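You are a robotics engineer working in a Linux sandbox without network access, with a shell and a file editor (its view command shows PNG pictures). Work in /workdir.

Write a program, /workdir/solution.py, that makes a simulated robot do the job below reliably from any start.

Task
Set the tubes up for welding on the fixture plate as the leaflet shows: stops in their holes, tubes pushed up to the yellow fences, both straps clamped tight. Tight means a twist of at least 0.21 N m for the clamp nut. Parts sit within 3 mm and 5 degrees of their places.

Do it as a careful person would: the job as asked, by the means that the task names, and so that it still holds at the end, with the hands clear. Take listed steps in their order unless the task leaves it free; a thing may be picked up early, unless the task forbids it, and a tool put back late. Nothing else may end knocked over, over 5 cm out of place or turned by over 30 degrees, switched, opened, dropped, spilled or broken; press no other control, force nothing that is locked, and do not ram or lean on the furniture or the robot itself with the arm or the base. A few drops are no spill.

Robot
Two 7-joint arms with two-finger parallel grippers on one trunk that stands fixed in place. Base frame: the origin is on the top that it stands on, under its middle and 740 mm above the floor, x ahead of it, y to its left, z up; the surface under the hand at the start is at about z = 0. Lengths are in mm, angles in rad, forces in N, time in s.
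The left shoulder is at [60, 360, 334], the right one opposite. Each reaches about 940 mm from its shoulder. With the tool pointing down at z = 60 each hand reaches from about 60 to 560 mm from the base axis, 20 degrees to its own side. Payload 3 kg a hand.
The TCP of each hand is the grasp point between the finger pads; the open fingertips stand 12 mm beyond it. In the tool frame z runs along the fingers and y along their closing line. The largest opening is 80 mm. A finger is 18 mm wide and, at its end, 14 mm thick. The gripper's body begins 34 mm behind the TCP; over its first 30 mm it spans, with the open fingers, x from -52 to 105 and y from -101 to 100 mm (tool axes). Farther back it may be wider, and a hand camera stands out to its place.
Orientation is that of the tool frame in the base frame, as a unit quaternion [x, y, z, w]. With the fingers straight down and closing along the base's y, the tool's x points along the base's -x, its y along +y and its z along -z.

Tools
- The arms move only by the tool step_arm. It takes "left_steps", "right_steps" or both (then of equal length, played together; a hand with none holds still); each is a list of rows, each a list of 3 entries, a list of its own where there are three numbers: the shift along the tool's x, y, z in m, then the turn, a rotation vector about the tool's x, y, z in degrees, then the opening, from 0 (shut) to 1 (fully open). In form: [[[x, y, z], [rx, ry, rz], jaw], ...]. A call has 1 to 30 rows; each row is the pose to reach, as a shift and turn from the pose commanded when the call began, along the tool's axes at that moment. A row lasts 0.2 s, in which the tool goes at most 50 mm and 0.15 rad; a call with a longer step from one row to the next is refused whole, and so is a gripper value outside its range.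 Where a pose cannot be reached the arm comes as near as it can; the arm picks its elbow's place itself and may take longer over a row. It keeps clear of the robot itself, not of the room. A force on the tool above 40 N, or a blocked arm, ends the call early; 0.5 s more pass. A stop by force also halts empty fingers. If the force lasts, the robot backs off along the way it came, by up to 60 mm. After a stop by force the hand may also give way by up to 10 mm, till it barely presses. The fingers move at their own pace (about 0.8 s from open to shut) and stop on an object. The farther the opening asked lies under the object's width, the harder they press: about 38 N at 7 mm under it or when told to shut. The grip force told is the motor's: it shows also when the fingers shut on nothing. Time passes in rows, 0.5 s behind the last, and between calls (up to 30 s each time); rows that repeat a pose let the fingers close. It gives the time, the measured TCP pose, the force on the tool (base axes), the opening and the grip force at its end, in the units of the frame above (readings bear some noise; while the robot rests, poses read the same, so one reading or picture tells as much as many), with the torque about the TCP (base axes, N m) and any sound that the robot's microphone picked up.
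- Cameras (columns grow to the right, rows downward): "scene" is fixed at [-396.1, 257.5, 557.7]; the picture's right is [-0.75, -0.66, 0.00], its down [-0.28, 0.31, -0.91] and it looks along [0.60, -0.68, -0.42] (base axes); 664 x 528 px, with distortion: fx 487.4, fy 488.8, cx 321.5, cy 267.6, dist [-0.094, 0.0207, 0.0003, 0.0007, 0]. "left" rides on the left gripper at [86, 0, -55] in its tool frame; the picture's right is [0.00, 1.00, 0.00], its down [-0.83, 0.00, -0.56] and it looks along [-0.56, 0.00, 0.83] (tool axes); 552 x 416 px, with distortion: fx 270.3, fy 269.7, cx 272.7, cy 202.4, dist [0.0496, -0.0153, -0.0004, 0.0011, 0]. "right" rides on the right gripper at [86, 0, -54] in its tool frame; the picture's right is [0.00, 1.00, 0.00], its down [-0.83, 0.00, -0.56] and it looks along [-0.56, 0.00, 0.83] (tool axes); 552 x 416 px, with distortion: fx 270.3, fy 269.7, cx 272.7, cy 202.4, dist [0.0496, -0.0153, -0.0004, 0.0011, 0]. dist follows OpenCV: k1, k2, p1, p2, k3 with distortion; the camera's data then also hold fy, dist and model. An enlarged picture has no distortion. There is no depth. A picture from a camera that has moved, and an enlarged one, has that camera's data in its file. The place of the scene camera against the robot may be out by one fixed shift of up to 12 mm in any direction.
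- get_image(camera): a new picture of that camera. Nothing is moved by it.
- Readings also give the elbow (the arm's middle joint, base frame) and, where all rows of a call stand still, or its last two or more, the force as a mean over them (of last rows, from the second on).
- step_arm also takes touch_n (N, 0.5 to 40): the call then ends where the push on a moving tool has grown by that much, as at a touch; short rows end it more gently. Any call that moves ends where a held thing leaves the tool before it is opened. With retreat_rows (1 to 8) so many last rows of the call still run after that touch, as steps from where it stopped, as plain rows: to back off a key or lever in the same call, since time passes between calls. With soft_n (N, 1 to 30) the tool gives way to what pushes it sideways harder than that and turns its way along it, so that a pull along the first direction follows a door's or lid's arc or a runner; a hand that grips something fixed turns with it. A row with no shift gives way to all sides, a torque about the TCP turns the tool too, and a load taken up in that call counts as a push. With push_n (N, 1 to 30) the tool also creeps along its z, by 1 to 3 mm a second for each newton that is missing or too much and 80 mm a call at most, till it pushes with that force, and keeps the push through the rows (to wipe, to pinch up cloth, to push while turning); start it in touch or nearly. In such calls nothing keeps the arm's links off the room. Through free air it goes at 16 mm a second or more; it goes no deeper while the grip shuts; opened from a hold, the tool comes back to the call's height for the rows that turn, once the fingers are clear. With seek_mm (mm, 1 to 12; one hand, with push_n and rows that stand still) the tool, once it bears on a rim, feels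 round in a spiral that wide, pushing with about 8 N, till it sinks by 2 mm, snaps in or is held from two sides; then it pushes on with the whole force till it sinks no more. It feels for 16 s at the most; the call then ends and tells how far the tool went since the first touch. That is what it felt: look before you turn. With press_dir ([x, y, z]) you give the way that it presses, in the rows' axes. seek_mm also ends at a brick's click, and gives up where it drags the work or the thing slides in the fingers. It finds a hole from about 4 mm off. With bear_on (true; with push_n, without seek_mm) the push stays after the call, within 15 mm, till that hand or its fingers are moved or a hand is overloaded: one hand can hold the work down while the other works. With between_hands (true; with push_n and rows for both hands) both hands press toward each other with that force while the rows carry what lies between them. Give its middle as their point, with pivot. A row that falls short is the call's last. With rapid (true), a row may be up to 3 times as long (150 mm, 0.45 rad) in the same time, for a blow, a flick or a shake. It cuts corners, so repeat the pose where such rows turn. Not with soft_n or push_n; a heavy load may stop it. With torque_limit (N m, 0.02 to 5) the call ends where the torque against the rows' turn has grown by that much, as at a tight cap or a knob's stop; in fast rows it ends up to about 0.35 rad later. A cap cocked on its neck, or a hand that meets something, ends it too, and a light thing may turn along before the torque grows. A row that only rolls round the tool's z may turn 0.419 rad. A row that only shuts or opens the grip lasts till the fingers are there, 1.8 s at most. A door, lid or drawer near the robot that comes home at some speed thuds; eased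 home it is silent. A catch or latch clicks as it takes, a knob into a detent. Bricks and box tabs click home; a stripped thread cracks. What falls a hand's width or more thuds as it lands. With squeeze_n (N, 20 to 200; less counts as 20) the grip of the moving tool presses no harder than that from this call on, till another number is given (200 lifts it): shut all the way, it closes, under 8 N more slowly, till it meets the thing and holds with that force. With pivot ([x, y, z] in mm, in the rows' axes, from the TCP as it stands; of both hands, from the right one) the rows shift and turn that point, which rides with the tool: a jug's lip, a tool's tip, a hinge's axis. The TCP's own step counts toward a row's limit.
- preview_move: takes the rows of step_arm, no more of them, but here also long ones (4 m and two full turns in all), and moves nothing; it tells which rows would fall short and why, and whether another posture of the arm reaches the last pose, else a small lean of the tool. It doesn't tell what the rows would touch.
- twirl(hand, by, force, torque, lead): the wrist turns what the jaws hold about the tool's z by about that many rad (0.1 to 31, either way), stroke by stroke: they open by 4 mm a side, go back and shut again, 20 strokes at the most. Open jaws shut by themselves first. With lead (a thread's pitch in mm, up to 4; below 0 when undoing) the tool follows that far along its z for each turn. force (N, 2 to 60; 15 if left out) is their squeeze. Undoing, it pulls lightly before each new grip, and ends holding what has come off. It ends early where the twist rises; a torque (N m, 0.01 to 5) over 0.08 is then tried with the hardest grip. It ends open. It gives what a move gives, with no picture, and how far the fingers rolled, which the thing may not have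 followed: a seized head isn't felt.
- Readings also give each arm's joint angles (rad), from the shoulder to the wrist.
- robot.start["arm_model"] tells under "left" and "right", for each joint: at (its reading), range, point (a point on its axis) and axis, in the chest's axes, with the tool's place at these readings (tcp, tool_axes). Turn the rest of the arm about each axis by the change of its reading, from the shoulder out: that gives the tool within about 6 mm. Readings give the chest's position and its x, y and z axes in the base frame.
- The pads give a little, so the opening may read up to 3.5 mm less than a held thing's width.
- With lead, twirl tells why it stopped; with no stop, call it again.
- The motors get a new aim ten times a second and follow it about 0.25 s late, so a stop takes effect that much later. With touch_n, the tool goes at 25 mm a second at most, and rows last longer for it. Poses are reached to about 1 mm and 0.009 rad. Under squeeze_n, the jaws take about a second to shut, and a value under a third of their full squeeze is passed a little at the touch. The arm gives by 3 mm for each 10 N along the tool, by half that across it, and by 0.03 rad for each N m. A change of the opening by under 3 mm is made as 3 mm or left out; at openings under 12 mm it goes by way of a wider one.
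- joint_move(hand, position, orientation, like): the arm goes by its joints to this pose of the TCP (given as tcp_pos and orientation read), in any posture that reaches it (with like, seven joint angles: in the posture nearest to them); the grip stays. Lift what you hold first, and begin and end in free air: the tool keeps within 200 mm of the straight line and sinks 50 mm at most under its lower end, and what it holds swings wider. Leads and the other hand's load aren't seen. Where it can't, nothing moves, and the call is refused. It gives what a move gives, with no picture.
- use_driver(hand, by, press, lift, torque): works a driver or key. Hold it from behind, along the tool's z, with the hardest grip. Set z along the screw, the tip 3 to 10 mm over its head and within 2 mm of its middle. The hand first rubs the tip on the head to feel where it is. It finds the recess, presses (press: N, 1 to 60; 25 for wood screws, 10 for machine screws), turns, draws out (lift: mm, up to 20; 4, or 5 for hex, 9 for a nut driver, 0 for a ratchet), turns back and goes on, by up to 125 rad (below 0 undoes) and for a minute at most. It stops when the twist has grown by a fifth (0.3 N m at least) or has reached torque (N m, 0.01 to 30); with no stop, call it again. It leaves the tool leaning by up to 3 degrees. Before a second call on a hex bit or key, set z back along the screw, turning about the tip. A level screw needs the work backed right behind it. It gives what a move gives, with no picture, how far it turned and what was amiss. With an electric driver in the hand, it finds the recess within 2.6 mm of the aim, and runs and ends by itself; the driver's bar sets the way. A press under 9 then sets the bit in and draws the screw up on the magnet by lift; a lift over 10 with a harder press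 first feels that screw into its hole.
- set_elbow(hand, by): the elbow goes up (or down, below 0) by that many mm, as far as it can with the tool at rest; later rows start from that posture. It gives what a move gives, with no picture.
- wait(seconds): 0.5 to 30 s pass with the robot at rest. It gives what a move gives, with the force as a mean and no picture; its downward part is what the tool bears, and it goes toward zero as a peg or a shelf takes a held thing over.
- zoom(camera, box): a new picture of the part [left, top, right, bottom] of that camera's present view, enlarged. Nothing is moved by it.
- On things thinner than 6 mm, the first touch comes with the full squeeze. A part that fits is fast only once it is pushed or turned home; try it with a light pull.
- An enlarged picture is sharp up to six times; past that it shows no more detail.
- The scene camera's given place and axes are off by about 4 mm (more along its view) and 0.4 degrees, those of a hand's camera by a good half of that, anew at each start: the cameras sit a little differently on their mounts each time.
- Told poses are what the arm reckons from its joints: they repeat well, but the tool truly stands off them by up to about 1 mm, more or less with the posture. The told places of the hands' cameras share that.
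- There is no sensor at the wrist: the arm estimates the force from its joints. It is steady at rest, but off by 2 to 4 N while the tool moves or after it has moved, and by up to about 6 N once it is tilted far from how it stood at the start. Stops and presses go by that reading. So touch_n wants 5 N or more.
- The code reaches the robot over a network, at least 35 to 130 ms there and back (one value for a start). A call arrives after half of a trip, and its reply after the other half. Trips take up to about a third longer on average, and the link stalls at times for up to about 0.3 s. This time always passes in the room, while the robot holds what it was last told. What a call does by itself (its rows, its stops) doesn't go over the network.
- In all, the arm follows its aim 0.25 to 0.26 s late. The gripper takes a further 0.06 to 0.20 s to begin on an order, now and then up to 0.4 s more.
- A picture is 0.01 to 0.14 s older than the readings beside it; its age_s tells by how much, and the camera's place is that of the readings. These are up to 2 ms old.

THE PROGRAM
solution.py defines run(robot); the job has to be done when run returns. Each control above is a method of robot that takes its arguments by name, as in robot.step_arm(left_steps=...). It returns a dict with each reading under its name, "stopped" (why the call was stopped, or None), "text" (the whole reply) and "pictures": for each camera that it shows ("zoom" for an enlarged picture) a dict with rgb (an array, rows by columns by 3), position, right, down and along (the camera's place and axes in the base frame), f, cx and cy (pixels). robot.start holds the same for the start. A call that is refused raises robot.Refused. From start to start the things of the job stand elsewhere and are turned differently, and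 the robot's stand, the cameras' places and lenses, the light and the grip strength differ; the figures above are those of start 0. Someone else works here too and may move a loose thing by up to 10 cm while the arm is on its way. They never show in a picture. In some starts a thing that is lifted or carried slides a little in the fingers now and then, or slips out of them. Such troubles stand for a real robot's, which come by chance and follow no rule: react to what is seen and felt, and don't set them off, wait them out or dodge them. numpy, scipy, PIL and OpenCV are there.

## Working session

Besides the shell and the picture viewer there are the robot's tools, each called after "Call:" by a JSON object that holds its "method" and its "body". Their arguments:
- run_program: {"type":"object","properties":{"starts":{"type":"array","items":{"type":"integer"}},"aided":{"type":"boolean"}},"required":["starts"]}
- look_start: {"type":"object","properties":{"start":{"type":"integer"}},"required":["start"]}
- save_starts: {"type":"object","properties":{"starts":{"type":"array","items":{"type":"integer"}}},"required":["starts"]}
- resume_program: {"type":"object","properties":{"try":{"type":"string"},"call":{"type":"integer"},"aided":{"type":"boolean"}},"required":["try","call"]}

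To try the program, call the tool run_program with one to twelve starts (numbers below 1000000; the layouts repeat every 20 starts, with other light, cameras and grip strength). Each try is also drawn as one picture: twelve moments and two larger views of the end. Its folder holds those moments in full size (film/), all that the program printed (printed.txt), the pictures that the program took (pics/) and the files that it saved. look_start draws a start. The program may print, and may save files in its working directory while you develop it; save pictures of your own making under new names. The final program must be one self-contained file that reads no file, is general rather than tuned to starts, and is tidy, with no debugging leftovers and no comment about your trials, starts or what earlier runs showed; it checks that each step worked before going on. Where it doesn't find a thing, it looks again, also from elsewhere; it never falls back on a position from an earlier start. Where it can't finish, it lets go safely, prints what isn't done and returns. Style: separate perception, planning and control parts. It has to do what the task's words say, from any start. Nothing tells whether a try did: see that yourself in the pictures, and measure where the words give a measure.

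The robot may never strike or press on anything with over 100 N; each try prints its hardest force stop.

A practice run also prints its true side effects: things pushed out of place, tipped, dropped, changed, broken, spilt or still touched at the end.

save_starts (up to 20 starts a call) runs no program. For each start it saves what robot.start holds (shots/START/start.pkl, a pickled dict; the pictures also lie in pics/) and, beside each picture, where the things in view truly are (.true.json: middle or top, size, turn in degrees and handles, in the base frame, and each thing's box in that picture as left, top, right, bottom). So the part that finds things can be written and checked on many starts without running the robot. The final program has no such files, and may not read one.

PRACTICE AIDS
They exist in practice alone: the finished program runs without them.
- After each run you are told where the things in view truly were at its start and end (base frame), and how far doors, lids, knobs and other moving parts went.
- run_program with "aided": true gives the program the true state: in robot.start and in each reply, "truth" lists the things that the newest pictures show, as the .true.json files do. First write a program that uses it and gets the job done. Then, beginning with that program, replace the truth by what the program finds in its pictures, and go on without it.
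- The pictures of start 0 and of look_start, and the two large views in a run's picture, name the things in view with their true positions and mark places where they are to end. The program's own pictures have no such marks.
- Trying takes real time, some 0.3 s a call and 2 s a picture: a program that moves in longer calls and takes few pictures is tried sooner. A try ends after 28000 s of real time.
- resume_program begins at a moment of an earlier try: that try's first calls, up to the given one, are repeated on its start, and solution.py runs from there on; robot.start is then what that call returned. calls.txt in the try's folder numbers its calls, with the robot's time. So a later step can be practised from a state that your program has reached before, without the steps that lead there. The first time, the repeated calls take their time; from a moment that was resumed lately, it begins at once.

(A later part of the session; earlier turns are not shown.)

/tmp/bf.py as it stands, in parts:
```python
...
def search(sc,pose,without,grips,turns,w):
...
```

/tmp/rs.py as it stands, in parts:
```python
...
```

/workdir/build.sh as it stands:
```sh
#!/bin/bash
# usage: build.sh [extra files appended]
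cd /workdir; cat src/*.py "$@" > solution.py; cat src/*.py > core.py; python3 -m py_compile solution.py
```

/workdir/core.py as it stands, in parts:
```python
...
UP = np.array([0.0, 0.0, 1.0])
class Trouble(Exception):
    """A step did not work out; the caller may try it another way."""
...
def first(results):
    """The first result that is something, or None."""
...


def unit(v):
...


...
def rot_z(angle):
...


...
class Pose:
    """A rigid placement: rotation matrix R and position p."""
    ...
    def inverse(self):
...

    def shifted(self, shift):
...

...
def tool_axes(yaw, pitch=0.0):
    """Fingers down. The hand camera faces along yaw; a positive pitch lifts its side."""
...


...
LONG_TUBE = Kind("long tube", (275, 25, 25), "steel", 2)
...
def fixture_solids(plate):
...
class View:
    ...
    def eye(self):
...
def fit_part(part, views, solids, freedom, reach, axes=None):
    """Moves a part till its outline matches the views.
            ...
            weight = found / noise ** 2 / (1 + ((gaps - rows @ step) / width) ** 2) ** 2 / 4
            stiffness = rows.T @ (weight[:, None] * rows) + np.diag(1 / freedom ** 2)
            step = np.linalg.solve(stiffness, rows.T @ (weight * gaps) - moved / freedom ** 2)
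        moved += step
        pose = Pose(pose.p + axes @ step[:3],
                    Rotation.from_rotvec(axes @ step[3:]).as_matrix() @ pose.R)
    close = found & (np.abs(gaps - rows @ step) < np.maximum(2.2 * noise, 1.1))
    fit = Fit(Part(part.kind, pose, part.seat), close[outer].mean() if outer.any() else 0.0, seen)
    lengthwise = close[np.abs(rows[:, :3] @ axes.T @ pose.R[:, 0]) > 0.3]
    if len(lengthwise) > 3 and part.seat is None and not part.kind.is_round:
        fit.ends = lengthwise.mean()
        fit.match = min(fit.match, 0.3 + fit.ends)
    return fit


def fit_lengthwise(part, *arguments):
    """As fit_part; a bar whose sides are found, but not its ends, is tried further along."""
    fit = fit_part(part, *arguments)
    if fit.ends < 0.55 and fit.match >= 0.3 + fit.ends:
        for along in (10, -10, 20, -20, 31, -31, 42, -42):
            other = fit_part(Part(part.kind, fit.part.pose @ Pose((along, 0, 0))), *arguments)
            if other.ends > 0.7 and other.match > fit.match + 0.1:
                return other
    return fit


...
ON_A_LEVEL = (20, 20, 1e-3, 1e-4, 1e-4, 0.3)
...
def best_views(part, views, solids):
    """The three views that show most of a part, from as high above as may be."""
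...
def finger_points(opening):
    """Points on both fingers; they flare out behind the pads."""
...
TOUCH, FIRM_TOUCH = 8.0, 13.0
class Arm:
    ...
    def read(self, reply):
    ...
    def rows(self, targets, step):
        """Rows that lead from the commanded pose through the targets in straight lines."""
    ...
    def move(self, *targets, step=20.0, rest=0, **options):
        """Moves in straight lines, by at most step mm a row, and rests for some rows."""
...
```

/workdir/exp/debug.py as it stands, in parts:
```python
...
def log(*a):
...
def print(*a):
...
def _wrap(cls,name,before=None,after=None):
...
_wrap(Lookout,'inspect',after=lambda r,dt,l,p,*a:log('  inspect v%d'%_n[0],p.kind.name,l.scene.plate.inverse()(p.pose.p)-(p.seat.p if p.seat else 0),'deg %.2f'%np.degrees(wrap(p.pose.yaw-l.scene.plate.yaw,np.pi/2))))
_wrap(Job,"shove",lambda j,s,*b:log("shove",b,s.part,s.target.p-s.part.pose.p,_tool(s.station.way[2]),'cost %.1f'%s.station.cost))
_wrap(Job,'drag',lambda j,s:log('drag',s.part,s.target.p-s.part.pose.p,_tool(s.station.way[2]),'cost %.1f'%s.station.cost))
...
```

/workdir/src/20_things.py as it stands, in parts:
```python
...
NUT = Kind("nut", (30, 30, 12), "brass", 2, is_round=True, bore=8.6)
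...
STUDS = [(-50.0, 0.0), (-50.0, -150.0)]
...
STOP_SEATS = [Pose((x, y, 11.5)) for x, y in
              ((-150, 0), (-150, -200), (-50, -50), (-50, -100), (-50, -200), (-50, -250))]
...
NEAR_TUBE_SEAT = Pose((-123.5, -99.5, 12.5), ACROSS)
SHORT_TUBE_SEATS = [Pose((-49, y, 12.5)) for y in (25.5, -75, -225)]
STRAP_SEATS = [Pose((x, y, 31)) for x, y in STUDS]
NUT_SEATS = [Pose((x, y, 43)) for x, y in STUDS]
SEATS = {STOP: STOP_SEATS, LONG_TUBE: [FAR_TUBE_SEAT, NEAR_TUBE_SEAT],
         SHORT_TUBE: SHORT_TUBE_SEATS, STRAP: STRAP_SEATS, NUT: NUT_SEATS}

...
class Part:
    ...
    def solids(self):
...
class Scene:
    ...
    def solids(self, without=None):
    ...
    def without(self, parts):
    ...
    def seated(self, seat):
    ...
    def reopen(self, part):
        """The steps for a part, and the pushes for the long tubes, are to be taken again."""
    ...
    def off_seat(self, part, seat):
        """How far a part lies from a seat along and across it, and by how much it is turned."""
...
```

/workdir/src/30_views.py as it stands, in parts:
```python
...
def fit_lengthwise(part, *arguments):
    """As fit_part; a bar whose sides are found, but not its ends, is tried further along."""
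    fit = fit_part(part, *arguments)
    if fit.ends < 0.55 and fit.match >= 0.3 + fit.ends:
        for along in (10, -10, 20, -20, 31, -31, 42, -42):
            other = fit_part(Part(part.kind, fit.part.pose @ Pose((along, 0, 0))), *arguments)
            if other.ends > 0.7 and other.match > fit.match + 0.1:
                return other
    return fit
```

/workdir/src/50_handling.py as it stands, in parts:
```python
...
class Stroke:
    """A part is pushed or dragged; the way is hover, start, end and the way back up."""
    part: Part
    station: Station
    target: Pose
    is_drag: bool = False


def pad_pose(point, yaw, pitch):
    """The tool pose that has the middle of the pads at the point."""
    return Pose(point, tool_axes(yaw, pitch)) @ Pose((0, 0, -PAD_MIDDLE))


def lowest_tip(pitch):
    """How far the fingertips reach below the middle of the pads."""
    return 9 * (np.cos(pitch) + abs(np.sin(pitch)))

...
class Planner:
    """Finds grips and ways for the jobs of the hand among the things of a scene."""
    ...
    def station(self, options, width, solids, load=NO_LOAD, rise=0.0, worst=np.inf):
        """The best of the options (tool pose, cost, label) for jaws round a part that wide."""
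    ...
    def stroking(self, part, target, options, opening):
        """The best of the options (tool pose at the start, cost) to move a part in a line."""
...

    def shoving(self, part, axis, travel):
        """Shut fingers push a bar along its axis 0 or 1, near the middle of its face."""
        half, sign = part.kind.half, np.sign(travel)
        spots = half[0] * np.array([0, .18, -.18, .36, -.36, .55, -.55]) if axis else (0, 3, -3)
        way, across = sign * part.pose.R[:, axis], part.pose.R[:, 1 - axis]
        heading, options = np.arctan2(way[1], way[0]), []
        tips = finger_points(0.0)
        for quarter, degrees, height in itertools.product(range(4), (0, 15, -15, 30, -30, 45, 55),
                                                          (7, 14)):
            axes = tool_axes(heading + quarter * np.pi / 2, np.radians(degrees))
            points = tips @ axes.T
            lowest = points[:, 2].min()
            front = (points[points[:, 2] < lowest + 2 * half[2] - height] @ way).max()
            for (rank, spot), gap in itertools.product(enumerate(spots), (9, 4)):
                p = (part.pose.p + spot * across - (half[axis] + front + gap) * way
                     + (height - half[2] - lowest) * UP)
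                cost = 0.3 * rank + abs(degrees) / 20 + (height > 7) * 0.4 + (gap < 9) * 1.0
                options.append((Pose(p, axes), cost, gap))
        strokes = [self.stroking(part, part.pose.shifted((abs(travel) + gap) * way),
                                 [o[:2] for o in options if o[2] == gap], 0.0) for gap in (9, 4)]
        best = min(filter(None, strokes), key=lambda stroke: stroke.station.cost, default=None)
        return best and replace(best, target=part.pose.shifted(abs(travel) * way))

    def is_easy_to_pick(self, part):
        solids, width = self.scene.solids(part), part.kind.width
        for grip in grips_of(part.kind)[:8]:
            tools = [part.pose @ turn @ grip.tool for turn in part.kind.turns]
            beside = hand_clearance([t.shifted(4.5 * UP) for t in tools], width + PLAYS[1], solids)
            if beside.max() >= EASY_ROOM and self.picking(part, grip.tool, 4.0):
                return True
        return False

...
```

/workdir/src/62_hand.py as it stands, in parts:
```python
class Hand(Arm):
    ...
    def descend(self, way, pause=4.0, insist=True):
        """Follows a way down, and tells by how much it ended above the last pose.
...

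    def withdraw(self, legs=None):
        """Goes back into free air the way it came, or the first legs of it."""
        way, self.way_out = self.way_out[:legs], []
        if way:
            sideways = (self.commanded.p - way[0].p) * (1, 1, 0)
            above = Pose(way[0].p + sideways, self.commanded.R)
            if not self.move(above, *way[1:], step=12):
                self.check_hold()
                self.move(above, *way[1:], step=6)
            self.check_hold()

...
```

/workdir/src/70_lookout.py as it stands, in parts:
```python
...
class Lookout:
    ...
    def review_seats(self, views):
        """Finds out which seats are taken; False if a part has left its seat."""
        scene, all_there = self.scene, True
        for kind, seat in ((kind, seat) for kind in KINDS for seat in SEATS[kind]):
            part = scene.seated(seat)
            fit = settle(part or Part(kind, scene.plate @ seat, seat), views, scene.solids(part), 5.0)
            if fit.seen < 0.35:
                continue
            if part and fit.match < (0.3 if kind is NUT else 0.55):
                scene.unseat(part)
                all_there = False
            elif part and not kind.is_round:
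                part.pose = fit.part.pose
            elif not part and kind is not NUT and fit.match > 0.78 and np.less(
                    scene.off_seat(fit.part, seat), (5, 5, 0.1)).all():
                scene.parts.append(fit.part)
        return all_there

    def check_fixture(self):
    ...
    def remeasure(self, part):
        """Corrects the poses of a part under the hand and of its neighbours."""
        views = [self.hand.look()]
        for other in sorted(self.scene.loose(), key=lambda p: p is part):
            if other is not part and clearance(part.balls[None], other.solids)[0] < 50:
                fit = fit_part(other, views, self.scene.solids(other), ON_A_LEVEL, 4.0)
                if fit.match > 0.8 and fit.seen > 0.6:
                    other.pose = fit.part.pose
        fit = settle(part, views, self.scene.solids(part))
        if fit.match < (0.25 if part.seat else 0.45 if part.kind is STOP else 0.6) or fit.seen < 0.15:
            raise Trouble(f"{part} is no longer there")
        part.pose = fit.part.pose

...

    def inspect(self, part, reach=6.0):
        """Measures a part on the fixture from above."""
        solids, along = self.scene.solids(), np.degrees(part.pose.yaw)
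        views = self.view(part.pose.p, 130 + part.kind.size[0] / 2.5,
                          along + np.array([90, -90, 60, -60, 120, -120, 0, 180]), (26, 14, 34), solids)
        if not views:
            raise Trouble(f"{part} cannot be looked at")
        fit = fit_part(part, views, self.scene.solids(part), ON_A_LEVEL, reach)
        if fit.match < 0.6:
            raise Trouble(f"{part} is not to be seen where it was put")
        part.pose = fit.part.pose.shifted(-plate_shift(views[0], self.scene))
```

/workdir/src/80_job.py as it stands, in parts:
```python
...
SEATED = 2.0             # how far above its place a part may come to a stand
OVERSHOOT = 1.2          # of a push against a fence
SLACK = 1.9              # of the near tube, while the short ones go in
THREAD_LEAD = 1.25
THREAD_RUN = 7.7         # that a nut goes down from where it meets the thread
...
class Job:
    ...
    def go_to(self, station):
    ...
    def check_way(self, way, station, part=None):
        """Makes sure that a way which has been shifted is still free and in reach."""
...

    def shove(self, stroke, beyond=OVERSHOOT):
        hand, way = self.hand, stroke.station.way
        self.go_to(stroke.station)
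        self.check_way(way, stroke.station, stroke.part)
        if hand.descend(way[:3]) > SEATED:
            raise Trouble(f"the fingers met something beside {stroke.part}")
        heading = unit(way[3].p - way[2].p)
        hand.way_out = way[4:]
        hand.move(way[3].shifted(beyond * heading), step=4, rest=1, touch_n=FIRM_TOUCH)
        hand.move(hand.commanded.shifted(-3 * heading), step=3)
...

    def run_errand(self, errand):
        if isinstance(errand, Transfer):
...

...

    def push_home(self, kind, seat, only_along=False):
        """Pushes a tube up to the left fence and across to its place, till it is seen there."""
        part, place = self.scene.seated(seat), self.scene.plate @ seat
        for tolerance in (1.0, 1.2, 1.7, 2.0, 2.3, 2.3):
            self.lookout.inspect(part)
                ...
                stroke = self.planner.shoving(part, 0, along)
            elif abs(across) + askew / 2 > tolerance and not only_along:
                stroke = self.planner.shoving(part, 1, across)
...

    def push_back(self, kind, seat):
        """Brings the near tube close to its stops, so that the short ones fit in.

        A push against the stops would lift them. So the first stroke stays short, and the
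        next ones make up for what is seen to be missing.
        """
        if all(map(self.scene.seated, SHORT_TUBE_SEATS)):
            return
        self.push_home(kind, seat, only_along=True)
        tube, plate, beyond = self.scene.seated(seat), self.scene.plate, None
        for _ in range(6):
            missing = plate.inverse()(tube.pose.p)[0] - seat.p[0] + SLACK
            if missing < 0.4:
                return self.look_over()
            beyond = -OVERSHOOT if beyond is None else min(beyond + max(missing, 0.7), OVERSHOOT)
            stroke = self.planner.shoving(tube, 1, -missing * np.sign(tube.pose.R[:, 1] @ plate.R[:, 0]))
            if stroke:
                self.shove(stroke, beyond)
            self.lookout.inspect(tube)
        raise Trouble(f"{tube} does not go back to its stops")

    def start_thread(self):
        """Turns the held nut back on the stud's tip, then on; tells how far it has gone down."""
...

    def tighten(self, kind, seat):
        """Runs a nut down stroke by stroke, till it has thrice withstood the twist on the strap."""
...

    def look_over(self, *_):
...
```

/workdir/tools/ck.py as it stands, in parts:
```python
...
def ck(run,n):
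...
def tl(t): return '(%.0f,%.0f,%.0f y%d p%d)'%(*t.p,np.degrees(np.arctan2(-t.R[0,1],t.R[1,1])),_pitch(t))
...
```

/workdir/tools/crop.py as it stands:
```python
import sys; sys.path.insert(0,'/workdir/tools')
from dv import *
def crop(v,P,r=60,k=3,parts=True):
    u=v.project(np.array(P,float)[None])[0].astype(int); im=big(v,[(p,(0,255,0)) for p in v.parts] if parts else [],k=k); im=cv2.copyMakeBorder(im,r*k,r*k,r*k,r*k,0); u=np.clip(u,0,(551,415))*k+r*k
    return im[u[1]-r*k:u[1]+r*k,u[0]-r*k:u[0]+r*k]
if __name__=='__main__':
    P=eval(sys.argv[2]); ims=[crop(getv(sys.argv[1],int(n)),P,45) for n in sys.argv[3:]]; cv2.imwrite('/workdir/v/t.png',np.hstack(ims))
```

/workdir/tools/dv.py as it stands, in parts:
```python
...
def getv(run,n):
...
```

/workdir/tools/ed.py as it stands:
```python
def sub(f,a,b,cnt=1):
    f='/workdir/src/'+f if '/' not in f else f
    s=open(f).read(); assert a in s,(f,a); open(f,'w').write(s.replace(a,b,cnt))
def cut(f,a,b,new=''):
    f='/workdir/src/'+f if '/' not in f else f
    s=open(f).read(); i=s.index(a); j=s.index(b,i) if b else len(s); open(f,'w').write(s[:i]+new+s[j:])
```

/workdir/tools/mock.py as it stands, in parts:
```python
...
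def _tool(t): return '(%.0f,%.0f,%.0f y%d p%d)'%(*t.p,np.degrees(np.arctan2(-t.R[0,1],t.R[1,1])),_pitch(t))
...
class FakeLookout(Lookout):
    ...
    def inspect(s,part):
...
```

```bash
cd /workdir && export OMP_NUM_THREADS=1 && sed -n '149,168p;269,417p' src/35_survey.py && python3 tools/dv.py 032_start57 39 48 68 80 87 94
```

```text
def colour_map(views, masks, layers, z):
    """How far the views agree that the level z has a colour; one half where none tells."""
    points, total, weight = map_points(z), 0.5e-4, 1e-4
    for view, mask, layer in zip(views, masks, layers):
        value, free = view.sample(points, layer, mask)
        share = free * (0.1 + unit(view.eye - points)[..., 2] ** 4)
        total, weight = total + share * value, weight + share
    return (total / weight).astype(np.float32)


def footprint(solids, z, margin):
    """The map of where the solids come within the margin at the level z."""
    points, covered = map_points(z), np.zeros((len(MAP_X), len(MAP_Y)), bool)
    for solid in solids:
        low, high = solid.bounds()
        near = np.ix_((MAP_X > low[0] - margin) & (MAP_X < high[0] + margin),
                      (MAP_Y > low[1] - margin) & (MAP_Y < high[1] + margin))
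        covered[near] |= solid.distance(points[near]) < margin
    return covered

def rounded(values, radius):
    kernel = disc(2 * radius / CELL).astype(np.float32)
    return cv2.filter2D(values, -1, kernel / kernel.sum())


def likeness(values, kind):
    """For each cell, how well a part of the kind would explain the map there, and its yaw."""
    length, width = kind.size[:2]
    if kind.is_round:
        inside, around = rounded(values, width / 2 - 2), rounded(values, width / 2 + 10)
        return 1.2 * inside - 0.5 * around, np.zeros(values.shape)
    best, yaws = np.zeros(values.shape, np.float32), np.zeros(values.shape)
    reach = int(length / 2 + 16) // int(CELL)
    grid = CELL * np.stack(np.mgrid[-reach:reach + 1, -reach:reach + 1], -1)
    for yaw in np.arange(0, np.pi, 12 / length):
        along, across = np.moveaxis(np.abs(grid @ rot_z(yaw)[:2, :2]) - kind.half[:2], -1, 0)
        zones = [(along < -2) & (across < -2), (along < 0) & (abs(across - 6) < 3),
                 (across < -2) & (abs(along - 7) < 4)]
        kernel = sum(weight * zone / zone.sum() for weight, zone in zip((1, -0.5, -0.5), zones))
        score = cv2.filter2D(values, -1, kernel.astype(np.float32))
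        yaws[score > best], best = yaw, np.maximum(score, best)
    return best, yaws


def guesses(values, kind, floor, least):
    """Poses at which the map suggests a part, the likeliest first."""
    score, yaws = likeness(values, kind)
    peaks = np.argwhere((score > least) & (score >= cv2.dilate(score, disc(9))))
    return [Pose((MAP_X[i], MAP_Y[j], floor + resting_height(kind)), rot_z(yaws[i, j]))
            for i, j in sorted(peaks, key=lambda cell: -score[tuple(cell)])[:40]]


def overlap(a, b):
    """Whether two parts would take up the same room."""
    return any(solid.distance(other.pose(np.outer(np.linspace(-0.8, 0.8, 25), (x, 0, 0)))).min()
               < 0.3 * z for one, other in ((a, b), (b, a)) for solid in one.solids
               for x, _, z in [other.kind.half])


def best_views(part, views, solids):
    """The three views that show most of a part, from as high above as may be."""
    points = part.balls[::7, :3] + (part.kind.half[2] + 15) * UP
    return sorted(views, key=lambda view: -unit(view.eye - part.pose.p)[2]
                  - 2 * view.sees(points, solids).mean())[:3]


def fit_aslant(part, views, solids, rises):
    """Fits a part that may sit higher than it should; a bar is tried with either end raised."""
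    kind = part.kind
    freedom = (20, 20, 4, 1e-4, 1e-4 if kind.is_round else 0.08, 0.3)
    poses = [part.pose @ Pose((0, 0, abs(rise) / 2), rot_y(np.arcsin(rise / kind.size[0])))
             for rise in rises if not (rise and kind.is_round)]
    return [fit_lengthwise(Part(kind, pose, part.seat), views, solids, freedom, 6.0, part.pose.R)
            for pose in poses]


def is_propped(part, solids):
    """Whether the higher half of a part rests on one of the solids."""
    higher = unit(part.pose.R[:, 0] * part.pose.R[2, 0] + 1e-9)
    points = part.balls[(part.balls[:, :3] - part.pose.p) @ higher > -5, :3]
    return abs(min(solid.distance(points).min() for solid in solids)) < 6


def other_rests(part):
    """The ways in which a part may lie on a level after it has been dropped."""
    if part.kind is STOP:
        axes = [np.eye(3), rot_y(np.pi)] + [lying_axes(k * np.pi / 4) for k in range(8)]
    else:
        rolls = (0, np.pi / 2) if part.kind is STRAP else ()
        axes = [rot_z(part.pose.yaw) @ turn_about(0, roll) for roll in rolls]
    return map(part.turned, axes)


def settle(part, views, solids, reach=6.0):
    """Fits a part as it is taken to lie; a loose one that fits poorly is tried in other ways."""
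    near = best_views(part, views, solids)
    fits = [fit_lengthwise(part, near, solids, ON_A_LEVEL, reach)]
    if part.seat is None and fits[0].match < 0.85:
        fits += [fit_part(other, near, solids, ON_A_LEVEL, 8.0) for other in other_rests(fits[0].part)]
        if len(near) > 1 and not part.kind.is_round and part.is_upright:
            level = part.turned(rot_z(part.pose.yaw))
            fits += [replace(fit, match=fit.match - 0.1)
                     for fit in fit_aslant(level, near, solids, (12, -12, 25, -25, 45, -45))
                     if is_propped(fit.part, solids)]
    return max(fits, key=lambda fit: fit.match + 0.08 * fit.part.pose.R[2, 2])


def unseated(part, views, scene):
    """The fit of a part that close views show to be raised out of its seat, or None."""
    fits = fit_aslant(part, views, scene.solids(part), (0, 12, -12, 25, -25))
    fit = max(fits, key=lambda fit: fit.match + 0.1 * (fit is fits[0]))
    rise = (scene.plate @ part.seat).inverse()(fit.part.ends)[:, 2].max()
    aside = np.hypot(*scene.off_seat(fit.part, part.seat)[:2])
    is_out = rise > 7 or (part.kind is STOP and max(rise, aside) > 2.5)
    return fit if is_out and fit.match > 0.65 and fit.seen > 0.5 else None


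def suggested_parts(views, scene, fixed, found, kinds, heights, least):
    """Parts that the colours suggest at some heights above the bench, beside those found."""
    plate_top = footprint(fixture_solids(scene.plate)[:1], 10, 0.1)
    for height in heights:
        floor, on_plate = scene.floor + height, height > 0
        masks = [view.clear_of(fixed, floor) for view in views]
        for kind in kinds:
            layers = [off_the_plate(view, scene.plate) if on_plate and kind.colour == "steel"
                      else view.colours[kind.colour] for view in views]
            values = colour_map(views, masks, layers, floor + (20 if kind is STOP else kind.size[2] - 1))
            values *= on_bench(scene.bench, -2) & (MAP_Y < scene.plate.p[1] + WORK_WIDTH)
            if not on_plate or kind.is_round:
                values *= plate_top == on_plate
            values *= ~footprint(fixed + [s for p in found for s in p.solids], floor + 8, 1)
            for pose in guesses(values, kind, floor, least):
                if not on_plate or scene.is_on_plate(Part(kind, pose)):
                    yield Part(kind, pose)


def find_parts(views, scene):
    """The loose parts that the views show, at their last known places or elsewhere.

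    Where some are missing, fainter hints are followed too, also on top of the set-up.
    """
    found, matches, seated = [], [], [part for part in scene.parts if part.seat is not None]
    fixed = scene.furniture + ROBOT_BASES + [s for part in seated for s in part.solids]

    def missing():
        return [kind for kind in KINDS if sum(p.kind is kind for p in found + seated) < kind.count]

    def consider(part):
        is_known = part in scene.parts
        if not any(overlap(part, other) for other in found + seated if other.kind is part.kind):
            fit = settle(part, views, fixed + [s for other in found for s in other.solids])
            if (fit.match > (0.45 if is_known and part.kind.is_round else 0.65)
                    and fit.seen > (0.15 if is_known else 0.4)
                    and not any(overlap(fit.part, other) for other in found + seated)):
                found.append(fit.part)
                matches.append(fit.match)

    levels = (0, PLATE_HEIGHT, PLATE_HEIGHT + LONG_TUBE.size[2])
    for part in itertools.chain(scene.loose(),
                                suggested_parts(views, scene, fixed, found, KINDS, levels[:2], 0.6)):
        consider(part)
    for kind in missing():
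        for part in suggested_parts(views, scene, fixed, found, [kind], levels, 0.38):
            if kind in missing():
                consider(part)
    ranked = seated + [found[k] for k in np.argsort(matches)[::-1]]
    return [part for kind in KINDS for part in [p for p in ranked if p.kind is kind][:kind.count]
            if part.seat is None]
```

View /workdir/v/t.png

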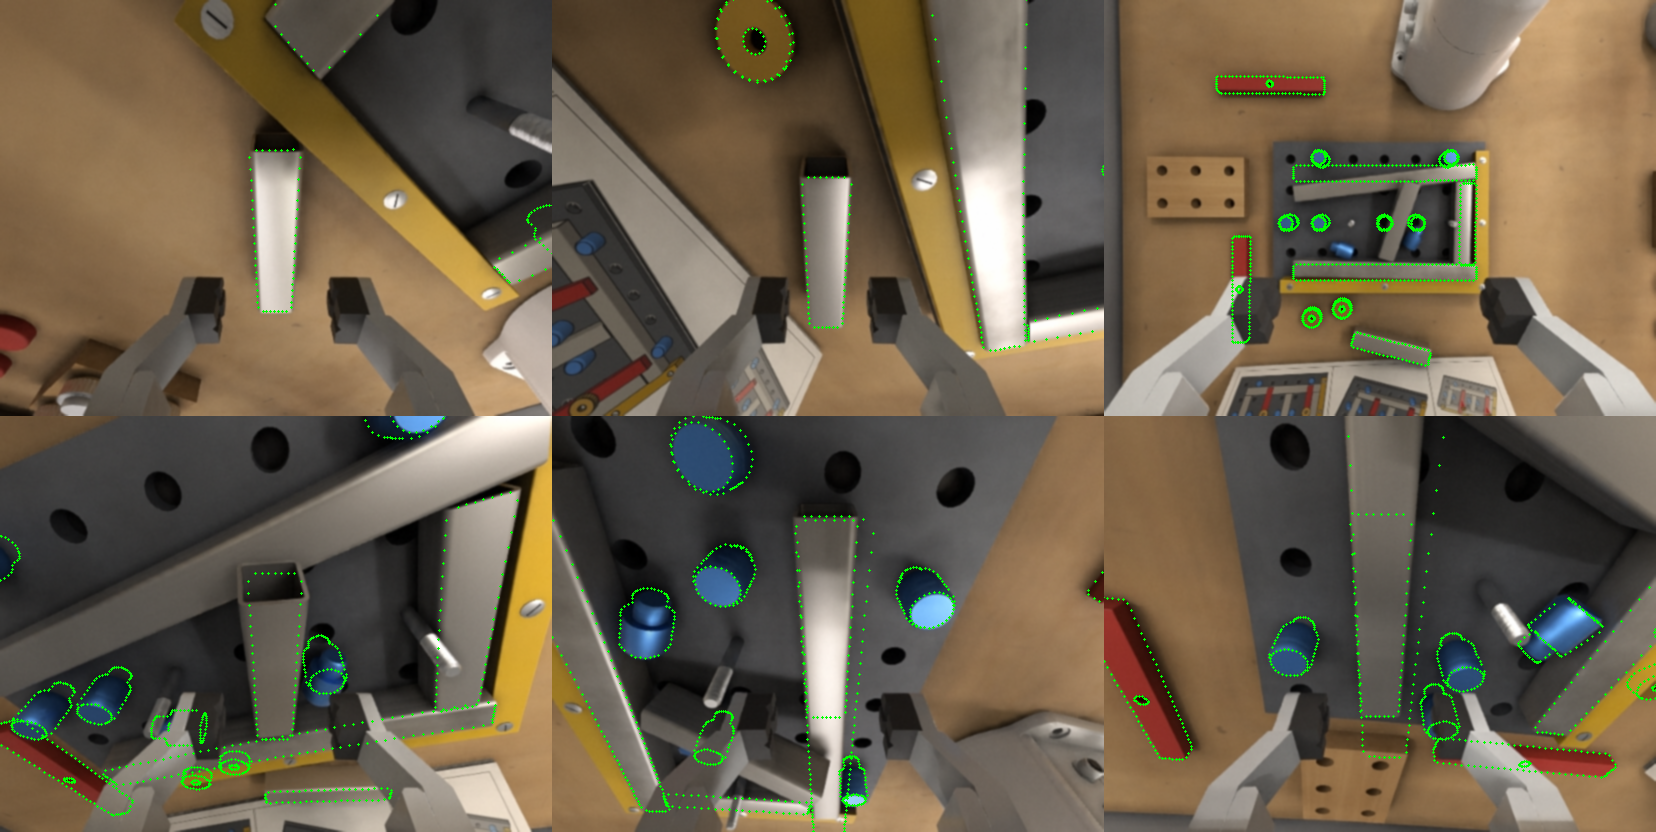

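```bash
cd /workdir && export OMP_NUM_THREADS=1
cat > /tmp/e1.py <<'E'
exec(open('tools/ed.py').read())
cut('src/30_views.py',"    lengthwise = close[np.abs","def fit_lengthwise",'''    lengthwise = rows[:, :3] @ axes.T @ pose.R[:, 0]
    ends = [close[end].mean() for end in (lengthwise > 0.3, lengthwise < -0.3) if end.sum() > 3]
    if ends and not part.kind.is_round and (part.seat is None or part.kind is LONG_TUBE):
        fit.ends = (np.mean(ends) + min(ends)) / 2
        fit.match = min(fit.match, 0.3 + fit.ends)
    return fit


''')
E
python3 /tmp/e1.py && ./build.sh exp/debug.py && cat > /tmp/ends.py <<'E'
import sys,re; sys.path.insert(0,'/workdir/tools')
from dv import *
import core
for run in sys.argv[1:]:
    out=[]
    for l in open(glob.glob(f'/workdir/runs/{run}*')[0]+'/log.txt'):
        m=re.search(r'(inspect) v(\d+) long|(review) v(\d+)',l)
        if not m: continue
        n=int(m[2] or m[4]); vs=[getv(run,n)]
        if m[3]:
            vs=[getv(run,k) for k in range(n-2,n+1)]
            if np.ptp([v.eye[2] for v in vs])>100 or vs[0].eye[2]>330: vs=[getv(run,k) for k in range(n-5,n+1)]
        try: nx=getv(run,n+1)
        except: nx=vs[-1]
        fix=fixture_solids(nx.plate)
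        for p in nx.parts:
            if p.kind is LONG_TUBE and p.seat:
                so=fix+[s for o in nx.parts if o is not p for s in o.solids]
                f=fit_part(p,best_views(p,vs,so),so,ON_A_LEVEL,5.)
                out.append('%s%d:%.1f/%.1f'%(m[0][0],n,f.match,f.ends) if f.match<0.85 or f.ends<0.7 else '.')
    print(run,' '.join(out))
E
python3 /tmp/ends.py 031 032_start56 032_start57 032_start58 032_start60 032_start61 032_start62 032_start64 032_start68 032_start70 032_start72
```

```text
031 . i39:0.3/0.0 . i43:1.0/0.6 . i44:1.0/0.6 i44:0.1/0.0 i45:1.0/0.6 . i46:1.0/0.6 . . . . . . . i74:1.0/0.6 . i75:1.0/0.6 . . . . . . .
032_start56 i27:0.3/0.0 i28:0.3/0.0 . . i32:0.3/0.0 i33:1.0/0.6 i33:0.3/0.0 i34:1.0/0.6 . i35:1.0/0.6 . . . . . . . i62:0.0/0.6 . i63:1.0/0.6 . . . . . . .
032_start57 i27:0.3/0.0 i28:0.3/0.0 . i32:1.0/0.6 i32:0.3/0.0 i33:1.0/0.6 i33:0.3/0.0 i34:1.0/0.6 . i35:1.0/0.6 . . . . . . . . . . . . r86:0.7/0.5 . r93:0.7/0.4 . . . . . . . . . . .
032_start58 i45:0.3/0.0 i46:0.3/0.0 . . i50:0.3/0.0 i51:1.0/0.6 i51:0.1/0.0 . r58:0.7/0.4 . i59:0.6/0.6 . r66:0.6/0.3 . r73:0.7/0.4 . i74:0.3/0.0 . r81:0.7/0.5 . r88:0.4/0.1 . r95:0.6/0.4 . i96:0.3/0.0 . r103:0.6/0.3
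032_start60 i34:0.3/0.0 i35:0.3/0.0 . i39:1.0/0.6 i39:0.3/0.0 i40:1.0/0.6 i40:0.3/0.0 i41:1.0/0.6 . i42:1.0/0.6 . . . . . i61:1.0/0.6 . i62:1.0/0.6 . . . . . . .
032_start61 i29:0.3/0.0 i30:0.3/0.0 . i34:1.0/0.6 i34:0.3/0.0 i35:1.0/0.6 i35:0.0/0.0 . . . . . . . i45:0.8/1.0 . i46:0.3/0.0 i47:1.0/0.6 . i48:1.0/0.6 . . . . . . . i69:1.0/0.6 . . . . . i80:1.0/0.6 . i81:1.0/0.6 . . . . . . .
032_start62 . i35:0.3/0.0 . i39:1.0/0.6 i39:0.3/0.0 i40:1.0/0.6 i40:0.2/0.0 i41:1.0/0.6 . i42:1.0/0.6 . . r45:0.8/1.0 . r54:0.8/1.0 i57:1.0/0.6 . i58:1.0/0.6 . i59:1.0/0.6 . . . . . . .
032_start64 i27:0.3/0.0 i28:0.3/0.0 . . i32:0.3/0.0 . i33:0.3/0.0 i34:1.0/0.6 . i35:1.0/0.6 . . . . . i52:1.0/0.6 . i53:1.0/0.6 . . . . . . .
032_start68 i27:0.8/1.0 r33:0.4/0.1 i34:0.5/0.2 r40:0.5/0.2 i41:0.6/0.2 r47:0.5/0.2 r53:0.5/0.2 i54:0.6/0.2 r60:0.5/0.2 i61:0.6/0.2 r67:0.7/0.4 i68:0.6/0.2 r74:0.5/0.2 i75:0.6/0.2 r81:0.6/0.2 r87:0.5/0.2
032_start70 . i30:0.3/0.0 . i34:1.0/0.6 . i35:1.0/0.6 i35:0.1/0.0 i36:1.0/0.6 . i37:1.0/0.6 . . r40:0.8/1.0 . . . . i53:1.0/0.6 . i54:1.0/0.6 . i55:1.0/0.6 . i56:1.0/0.6 . i57:1.0/0.6 . . . . . i70:1.0/0.6 . i71:1.0/0.6 . i72:1.0/0.6 . . . . . i85:1.0/0.6 . i86:1.0/0.6 . i87:1.0/0.6 . i88:1.0/0.6 . . . . . i101:1.0/0.6 . i102:1.0/0.6 . i103:1.0/0.6 . . . . . i116:1.0/0.6 . i117:1.0/0.6 . . . . . i130:1.0/0.6 . . . . . i143:1.0/0.6 . . . . .
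032_start72 i34:0.3/0.0 i35:0.3/0.0 . i39:1.0/0.6 i39:0.3/0.0 i40:1.0/0.6 i40:0.0/0.0 i41:1.0/0.6 . i42:1.0/0.6 . . r45:0.8/1.0 . . . . . r72:0.8/1.0 i75:1.0/0.6 . i76:1.0/0.6 i76:0.8/1.0 i77:1.0/0.6 . . r80:0.8/1.0 . . . .
```

```bash
cd /workdir && export OMP_NUM_THREADS=1 && cat > /tmp/e2.py <<'E'
exec(open('tools/ed.py').read())
sub('src/30_views.py',"other = fit_part(Part(part.kind, fit.part.pose @ Pose((along, 0, 0))), *arguments)","other = fit_part(replace(fit.part, pose=fit.part.pose @ Pose((along, 0, 0))), *arguments)")
sub('src/35_survey.py','''def settle(part, views, solids, reach=6.0):
    """Fits a part as it is taken to lie; a loose one that fits poorly is tried in other ways."""
    near = best_views(part, views, solids)
    fits = [fit_lengthwise(part, near, solids, ON_A_LEVEL, reach)]
''','''def strayed(tube):
    """Places that a long tube on the plate may have been pushed to, the nearest first."""
    ways = sorted(itertools.product((0, 9, -9, 18, -18, 28, -28), (0, 11, -11, 22, -22)),
                  key=lambda way: np.abs(way).sum())
    return [replace(tube, pose=tube.pose @ Pose((0, across, 0), rot_z(swing / tube.kind.half[0])))
            for across, swing in ways[1:]]


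def settle(part, views, solids, reach=6.0):
    """Fits a part as it is taken to lie; one that fits poorly is tried in other ways."""
    near = best_views(part, views, solids)
    fits = [fit_lengthwise(part, near, solids, ON_A_LEVEL, reach)]
    for other in strayed(part) if part.seat and part.kind is LONG_TUBE else ():
        if fits[-1].match > 0.78:
            break
        fit = fit_lengthwise(other, near, solids, ON_A_LEVEL, reach)
        fits += [fit] if fit.seen > 0.4 else []
''')
sub('src/70_lookout.py','''            fit = settle(part or Part(kind, scene.plate @ seat, seat), views, scene.solids(part), 5.0)
''','''            if not part and kind in (LONG_TUBE, NUT):
                continue
            fit = settle(part or Part(kind, scene.plate @ seat, seat), views, scene.solids(part), 5.0)
''')
sub('src/70_lookout.py','''            elif part and not kind.is_round:
                part.pose = fit.part.pose
            elif not part and kind is not NUT and fit.match > 0.78 and np.less(
                    scene.off_seat(fit.part, seat), (5, 5, 0.1)).all():
''','''            elif part and not kind.is_round:
                if kind is LONG_TUBE and np.abs(fit.part.ends - part.ends).max() > 2.5:
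                    scene.reopen(part)
                part.pose = fit.part.pose
            elif not part and fit.match > 0.78 and np.less(
                    scene.off_seat(fit.part, seat), (5, 5, 0.1)).all():
''')
sub('src/70_lookout.py',"def inspect(self, part, reach=6.0):","def inspect(self, part):")
sub('src/70_lookout.py',"fit = fit_part(part, views, self.scene.solids(part), ON_A_LEVEL, reach)\n        if fit.match < 0.6:","fit = settle(part, views, self.scene.solids(part))\n        if fit.match < 0.6:")
sub('src/20_things.py','''NUT_SEATS = [Pose((x, y, 43)) for x, y in STUDS]
''','''NUT_SEATS = [Pose((x, y, 43)) for x, y in STUDS]
BACKED_UP = NEAR_TUBE_SEAT.shifted((-1.8, 0, 0))         # while the short tubes go in
''')
open('src/20_things.py','a').write('''
    def gaps_at_stops(self, tube):
        """How far the near tube has to go back at each of its two stops."""
        (x0, y0, _), (x1, y1, _) = self.plate.inverse()(tube.ends)
        return np.array([x0 + (x1 - x0) * (seat.p[1] - y0) / (y1 - y0) - BACKED_UP.p[0]
                         for seat in STOP_SEATS[:2]])
''')
cut('src/50_handling.py',"    def shoving(self","    def is_easy_to_pick",'''    def shoving(self, part, axis, travel, spots=None, opening=0.0):
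        """The fingers push a bar along its axis 0 or 1, at the earliest of the spots on its face."""
        half, sign = part.kind.half, np.sign(travel)
        if spots is None:
            spots = half[0] * np.array([0, .18, -.18, .36, -.36, .55, -.55]) if axis else (0, 3, -3)
        way, across = sign * part.pose.R[:, axis], part.pose.R[:, 1 - axis]
        heading, options = np.arctan2(way[1], way[0]), []
        tips = finger_points(opening)
        for quarter, degrees, height in itertools.product(
                range(0, 4, 2 if opening else 1), (0, 15, -15, 30, -30, 45, 55), (7, 14)):
            axes = tool_axes(heading + quarter * np.pi / 2, np.radians(degrees))
            points = tips @ axes.T
            lowest = points[:, 2].min()
            front = (points[points[:, 2] < lowest + 2 * half[2] - height] @ way).max()
            for (rank, spot), gap in itertools.product(enumerate(spots), (9, 4)):
                p = (part.pose.p + spot * across - (half[axis] + front + gap) * way
                     + (height - half[2] - lowest) * UP)
                cost = 0.3 * rank + abs(degrees) / 20 + (height > 7) * 0.4 + (gap < 9) * 1.0
                options.append((Pose(p, axes), cost, gap))
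        best = cheapest(self.stroking(part, part.pose.shifted((abs(travel) + gap) * way),
                                      [o[:2] for o in options if o[2] == gap], opening) for gap in (9, 4))
        return best and replace(best, target=part.pose.shifted(abs(travel) * way))

    def backing(self, tube):
        """Open fingers push the near tube squarely up to its stops, near the end that lags."""
        gaps, plate = self.scene.gaps_at_stops(tube), self.scene.plate
        travel = gaps.mean() + 0.4 * np.ptp(gaps)
        square = Part(LONG_TUBE, plate @ BACKED_UP.shifted((travel, 0, 0)))
        spots = sorted(range(-50, 51, 25), key=lambda spot: abs(spot - 25 * (gaps[0] - gaps[1])))
        planner = Planner(self.scene.without([tube]), self.failed)
        stroke = first(planner.shoving(square, 1, travel, spots, opening) for opening in (66, 36, 0))
        along = stroke and stroke.target.inverse()(tube.pose.p)[0]
        return stroke and Stroke(tube, stroke.station, stroke.target @ Pose((along, 0, 0)))

''')
sub('src/50_handling.py','''    is_drag: bool = False

''','''    is_drag: bool = False

    @property
    def cost(self):
        return self.station.cost


def cheapest(plans):
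    return min(filter(None, plans), key=lambda plan: plan.cost, default=None)

''')
cut('src/80_job.py',"    def shove(self","    def run_errand",'''    def shove(self, stroke, firmly=True):
        """Pushes a part against something firm, or else creeps up to the stroke's very end."""
        hand, way = self.hand, stroke.station.way
        self.go_to(stroke.station)
        self.check_way(way, stroke.station, stroke.part)
        if hand.descend(way[:3]) > SEATED:
            self.planner.failed.append(way[2])
            raise Trouble(f"the fingers met something beside {stroke.part}")
        heading = unit(way[3].p - way[2].p)
        hand.way_out = way[4:]
        hand.move(way[3].shifted((OVERSHOOT if firmly else -OVERSHOOT) * heading),
                  step=4, rest=1, touch_n=FIRM_TOUCH)
        if not firmly:
            hand.creep(way[3].p, heading)
        hand.move(hand.commanded.shifted(-3 * heading), step=3)
        hand.withdraw()
        stroke.part.pose = stroke.target

''')
sub('src/62_hand.py','''    def withdraw(self, legs=None):
        """Goes back into free air the way it came, or the first legs of it."""
        way, self.way_out = self.way_out[:legs], []
''','''    def creep(self, point, heading):
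        """Closes the last small gap to a point from one side."""
        for _ in range(4):
            missing = (point - self.pose.p) @ heading
            if 0.25 < missing < 3.5:
                self.move(self.commanded.shifted(min(0.75 * missing, 1.0) * heading), rest=1)

    def withdraw(self):
        """Goes back into free air the way it came."""
        way, self.way_out = self.way_out, []
''')
sub('src/80_job.py',"def push_home(self, kind, seat, only_along=False):","def push_home(self, kind, seat):")
sub('src/80_job.py'," > tolerance and not only_along:"," > tolerance:")
sub('src/80_job.py',"for tolerance in (1.0, 1.2, 1.7, 2.0, 2.3, 2.3):","for tolerance in (1.0, 1.0, 1.3, 1.7, 2.0, 2.3, 2.3):")
cut('src/80_job.py',"    def push_back(self","    def start_thread",'''    def push_back(self, kind, seat):
        """Brings the near tube close to its stops, so that the short ones fit in.

        A push against the stops would lift them out of their holes.
        """
        scene, tube = self.scene, self.scene.seated(seat)
        if all(map(scene.seated, SHORT_TUBE_SEATS)):
            return
        for tolerance in (0.4, 0.4, 0.4, 0.5, 0.6, 0.7, 0.9):
            self.lookout.inspect(tube)
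            along = tube.pose.inverse()(scene.plate(seat.p))[0]
            if abs(along) > 14:
                stroke = self.planner.shoving(tube, 0, along - 7 * np.sign(along))
            elif scene.gaps_at_stops(tube).max() > tolerance:
                stroke = self.planner.backing(tube)
            else:
                return self.look_over()
            if stroke:
                self.shove(stroke, firmly=False)
        raise Trouble(f"{tube} does not go back to its stops")

''')
sub('src/80_job.py',"SLACK = 1.9              # of the near tube, while the short ones go in\n","")
sub('exp/debug.py','''lambda j,s,*b:log("shove",b,s.part''','''lambda j,s,**b:log("shove",b,s.station.opening,s.part''')
open('exp/debug.py','a').write('''_wrap(Hand,'creep',after=lambda r,dt,h,p,d:log('  creep left %.2f'%((p-h.pose.p)@d),'cmd %.2f'%((p-h.commanded.p)@d),'F',h.force))
''')
sub('tools/mock.py',"    def tighten(s","""    def shove(s,k,**o):
        if V or o: s.notes.append('shove o%d %s c%.1f'%(k.station.opening,_tool(k.station.way[2]),k.cost))
        Job.shove(s,k,**o)
    def tighten(s""")
E
python3 /tmp/e2.py && ./build.sh exp/debug.py && (python3 tools/mock.py 18 15 & python3 tools/mock.py 0 16 4; wait)
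```

```text
0 OK 27s shove o66 (287,-464,39 y180 p0) c1.2; aside:strap; drag:short 24
16 OK 28s shove o66 (287,-264,39 y180 p0) c1.2; aside:strap; drag:short 37
18 FAIL 64s stL p0>p-15 c7; aside:stop; stL p54>p-36 c4; shove o0 (220,-630,39 y90 p0) c0.5; Looking again: the long tube at (220, -372) does not go back to its stops.; The job is not finished: stuck.
4 OK 24s shove o66 (287,-564,39 y0 p0) c1.3; drag:short 120; drag:strap 80
15 OK 28s stL p0>p0 c3; aside:stop; stL p-34>p56 c5; shove o36 (300,-414,39 y180 p0) c1.7; drag:short 49; aside:strap; drag:short 50
```

```bash
cd /workdir && export OMP_NUM_THREADS=1 && cat tools/rs.py && grep -n "stock\|review" runs/032_start70/log.txt | sed -n 2,6p | cut -c1-140
```

```text
# rs.py RUN FIRST LAST [-f] : repeats review + find_parts on saved views (-f forgets the loose parts)
import sys; sys.path.insert(0,'/workdir/tools')
from dv import *; from ck import ck; import core
def scene_at(run,n):
    sc=ck(run,1); v=getv(run,n); sc.parts=v.parts; sc.clutter=[]
    for p in sc.parts:
        if p.seat: p.seat=min(SEATS[p.kind],key=lambda s:np.linalg.norm(((sc.plate@s).p-p.pose.p)*(1,.3,1)))
    return sc
def show(p): return '%s%s r%.0f t%.0f y%.0f'%(p.kind.name[:5],p.pose.p.round().astype(int).tolist(),np.degrees(np.arcsin(p.pose.R[2,1])),np.degrees(np.arcsin(p.pose.R[2,0])),np.degrees(p.pose.yaw))
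def redo(run,a,b,forget=False):
    sc=scene_at(run,a); V=[getv(run,k) for k in range(a,b+1)]; t=time.time()
    if forget: sc.parts=[p for p in sc.parts if p.seat]
    L=Lookout(None,Planner(sc)); r=L.review_seats(V); sc.parts=[p for p in sc.parts if p.seat]+find_parts(V,sc)
    print(run,a,b,r,'%.0fs'%(time.time()-t),[sum(p.kind is k for p in sc.parts) for k in KINDS],'; '.join(show(p) for p in sc.loose() if '-a' in sys.argv or p.kind is not NUT)); return sc,V
if __name__=='__main__': redo(sys.argv[1],int(sys.argv[2]),int(sys.argv[3]),'-f' in sys.argv)
116: 482   review v40 False lo(-0.2,-1.2,0.1) lo(-3.4,-1.4,0.6)
118: 502   review v46 True lo(-0.6,-1.0,0.2) lo(-4.0,-1.4,0.7)
119: 502 stock v46 70s [0, 0, 3, 2, 2] plate [ 365.02 -265.01   20.17] clutter []
120: 550   review v52 True lo(-0.3,-1.2,0.1) lo(-3.9,-1.6,0.8)
121: 550 stock v52 123s [0, 0, 3, 2, 2] plate [ 365.02 -265.01   20.17] clutter []
```

```bash
cd /workdir && export OMP_NUM_THREADS=1 && cat > /tmp/b18.py <<'E'
import sys; sys.path.insert(0,'/workdir/tools')
from ck import *
sc=ck('032_start58',10); pl=Planner(sc)
for travel in (30,22,4):
  sq=Part(LONG_TUBE,sc.plate@BACKED_UP.shifted((travel,0,0)))
  for op in (66,36,0):
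    out=[]
    for s in range(-125,126,25):
        k=pl.shoving(sq,1,travel,[s],op)
        if k: out.append('%d:%s c%.1f'%(s,tl(k.station.way[2]).split(' ',1)[1][:-1],k.cost))
    print(travel,op,'; '.join(out),flush=True)
E
python3 /tmp/b18.py & (python3 tools/rs.py 032_start70 41 46; python3 tools/crop.py 032_start70 "(238,-263,57)" 38 39 40 41 43 46); wait
```

```text
30 66 
30 36 
30 0 -125:y90 p0 c2.0; -75:y-89 p45 c4.8; 125:y90 p45 c2.8
22 66 -125:y-179 p0 c1.8
22 36 -125:y-179 p0 c1.8
22 0 -125:y-179 p0 c1.3; -75:y-89 p45 c5.0; 100:y90 p55 c6.6; 125:y90 p45 c2.8
4 66 -125:y-179 p0 c0.8; -100:y-179 p-15 c2.4; -75:y-179 p-15 c2.3; -50:y-179 p-15 c2.1; -25:y-179 p-15 c2.0; 0:y-179 p-15 c2.0; 25:y-179 p-15 c2.1; 50:y-179 p-15 c2.2; 75:y-179 p-15 c2.3
032_start70 41 46 True 28s [5, 2, 3, 2, 2] short[287, -142, 13] r0 t-0 y154; short[472, -709, 13] r0 t-0 y169; short[508, -123, 13] r0 t-0 y176; strap[425, -656, 6] r0 t-0 y-0; strap[433, -610, 6] r0 t-0 y5
4 36 -125:y-179 p0 c0.8; -100:y-179 p-15 c2.4; -75:y-179 p-15 c2.3; -50:y-179 p-15 c2.1; -25:y-179 p-15 c2.0; 0:y-179 p-15 c2.0; 25:y-179 p-15 c2.1; 50:y-179 p-15 c2.2; 75:y-179 p-15 c2.3; 100:y-179 p-15 c2.7
4 0 -125:y90 p0 c0.5; -100:y90 p-15 c1.2; -75:y-179 p-15 c2.3; -50:y-179 p-15 c2.1; -25:y-179 p-15 c2.0; 0:y-179 p-15 c2.0; 25:y-179 p-15 c2.1; 50:y-179 p-15 c2.2; 75:y-179 p-15 c2.3; 100:y-179 p-15 c2.4; 125:y90 p15 c2.8
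```

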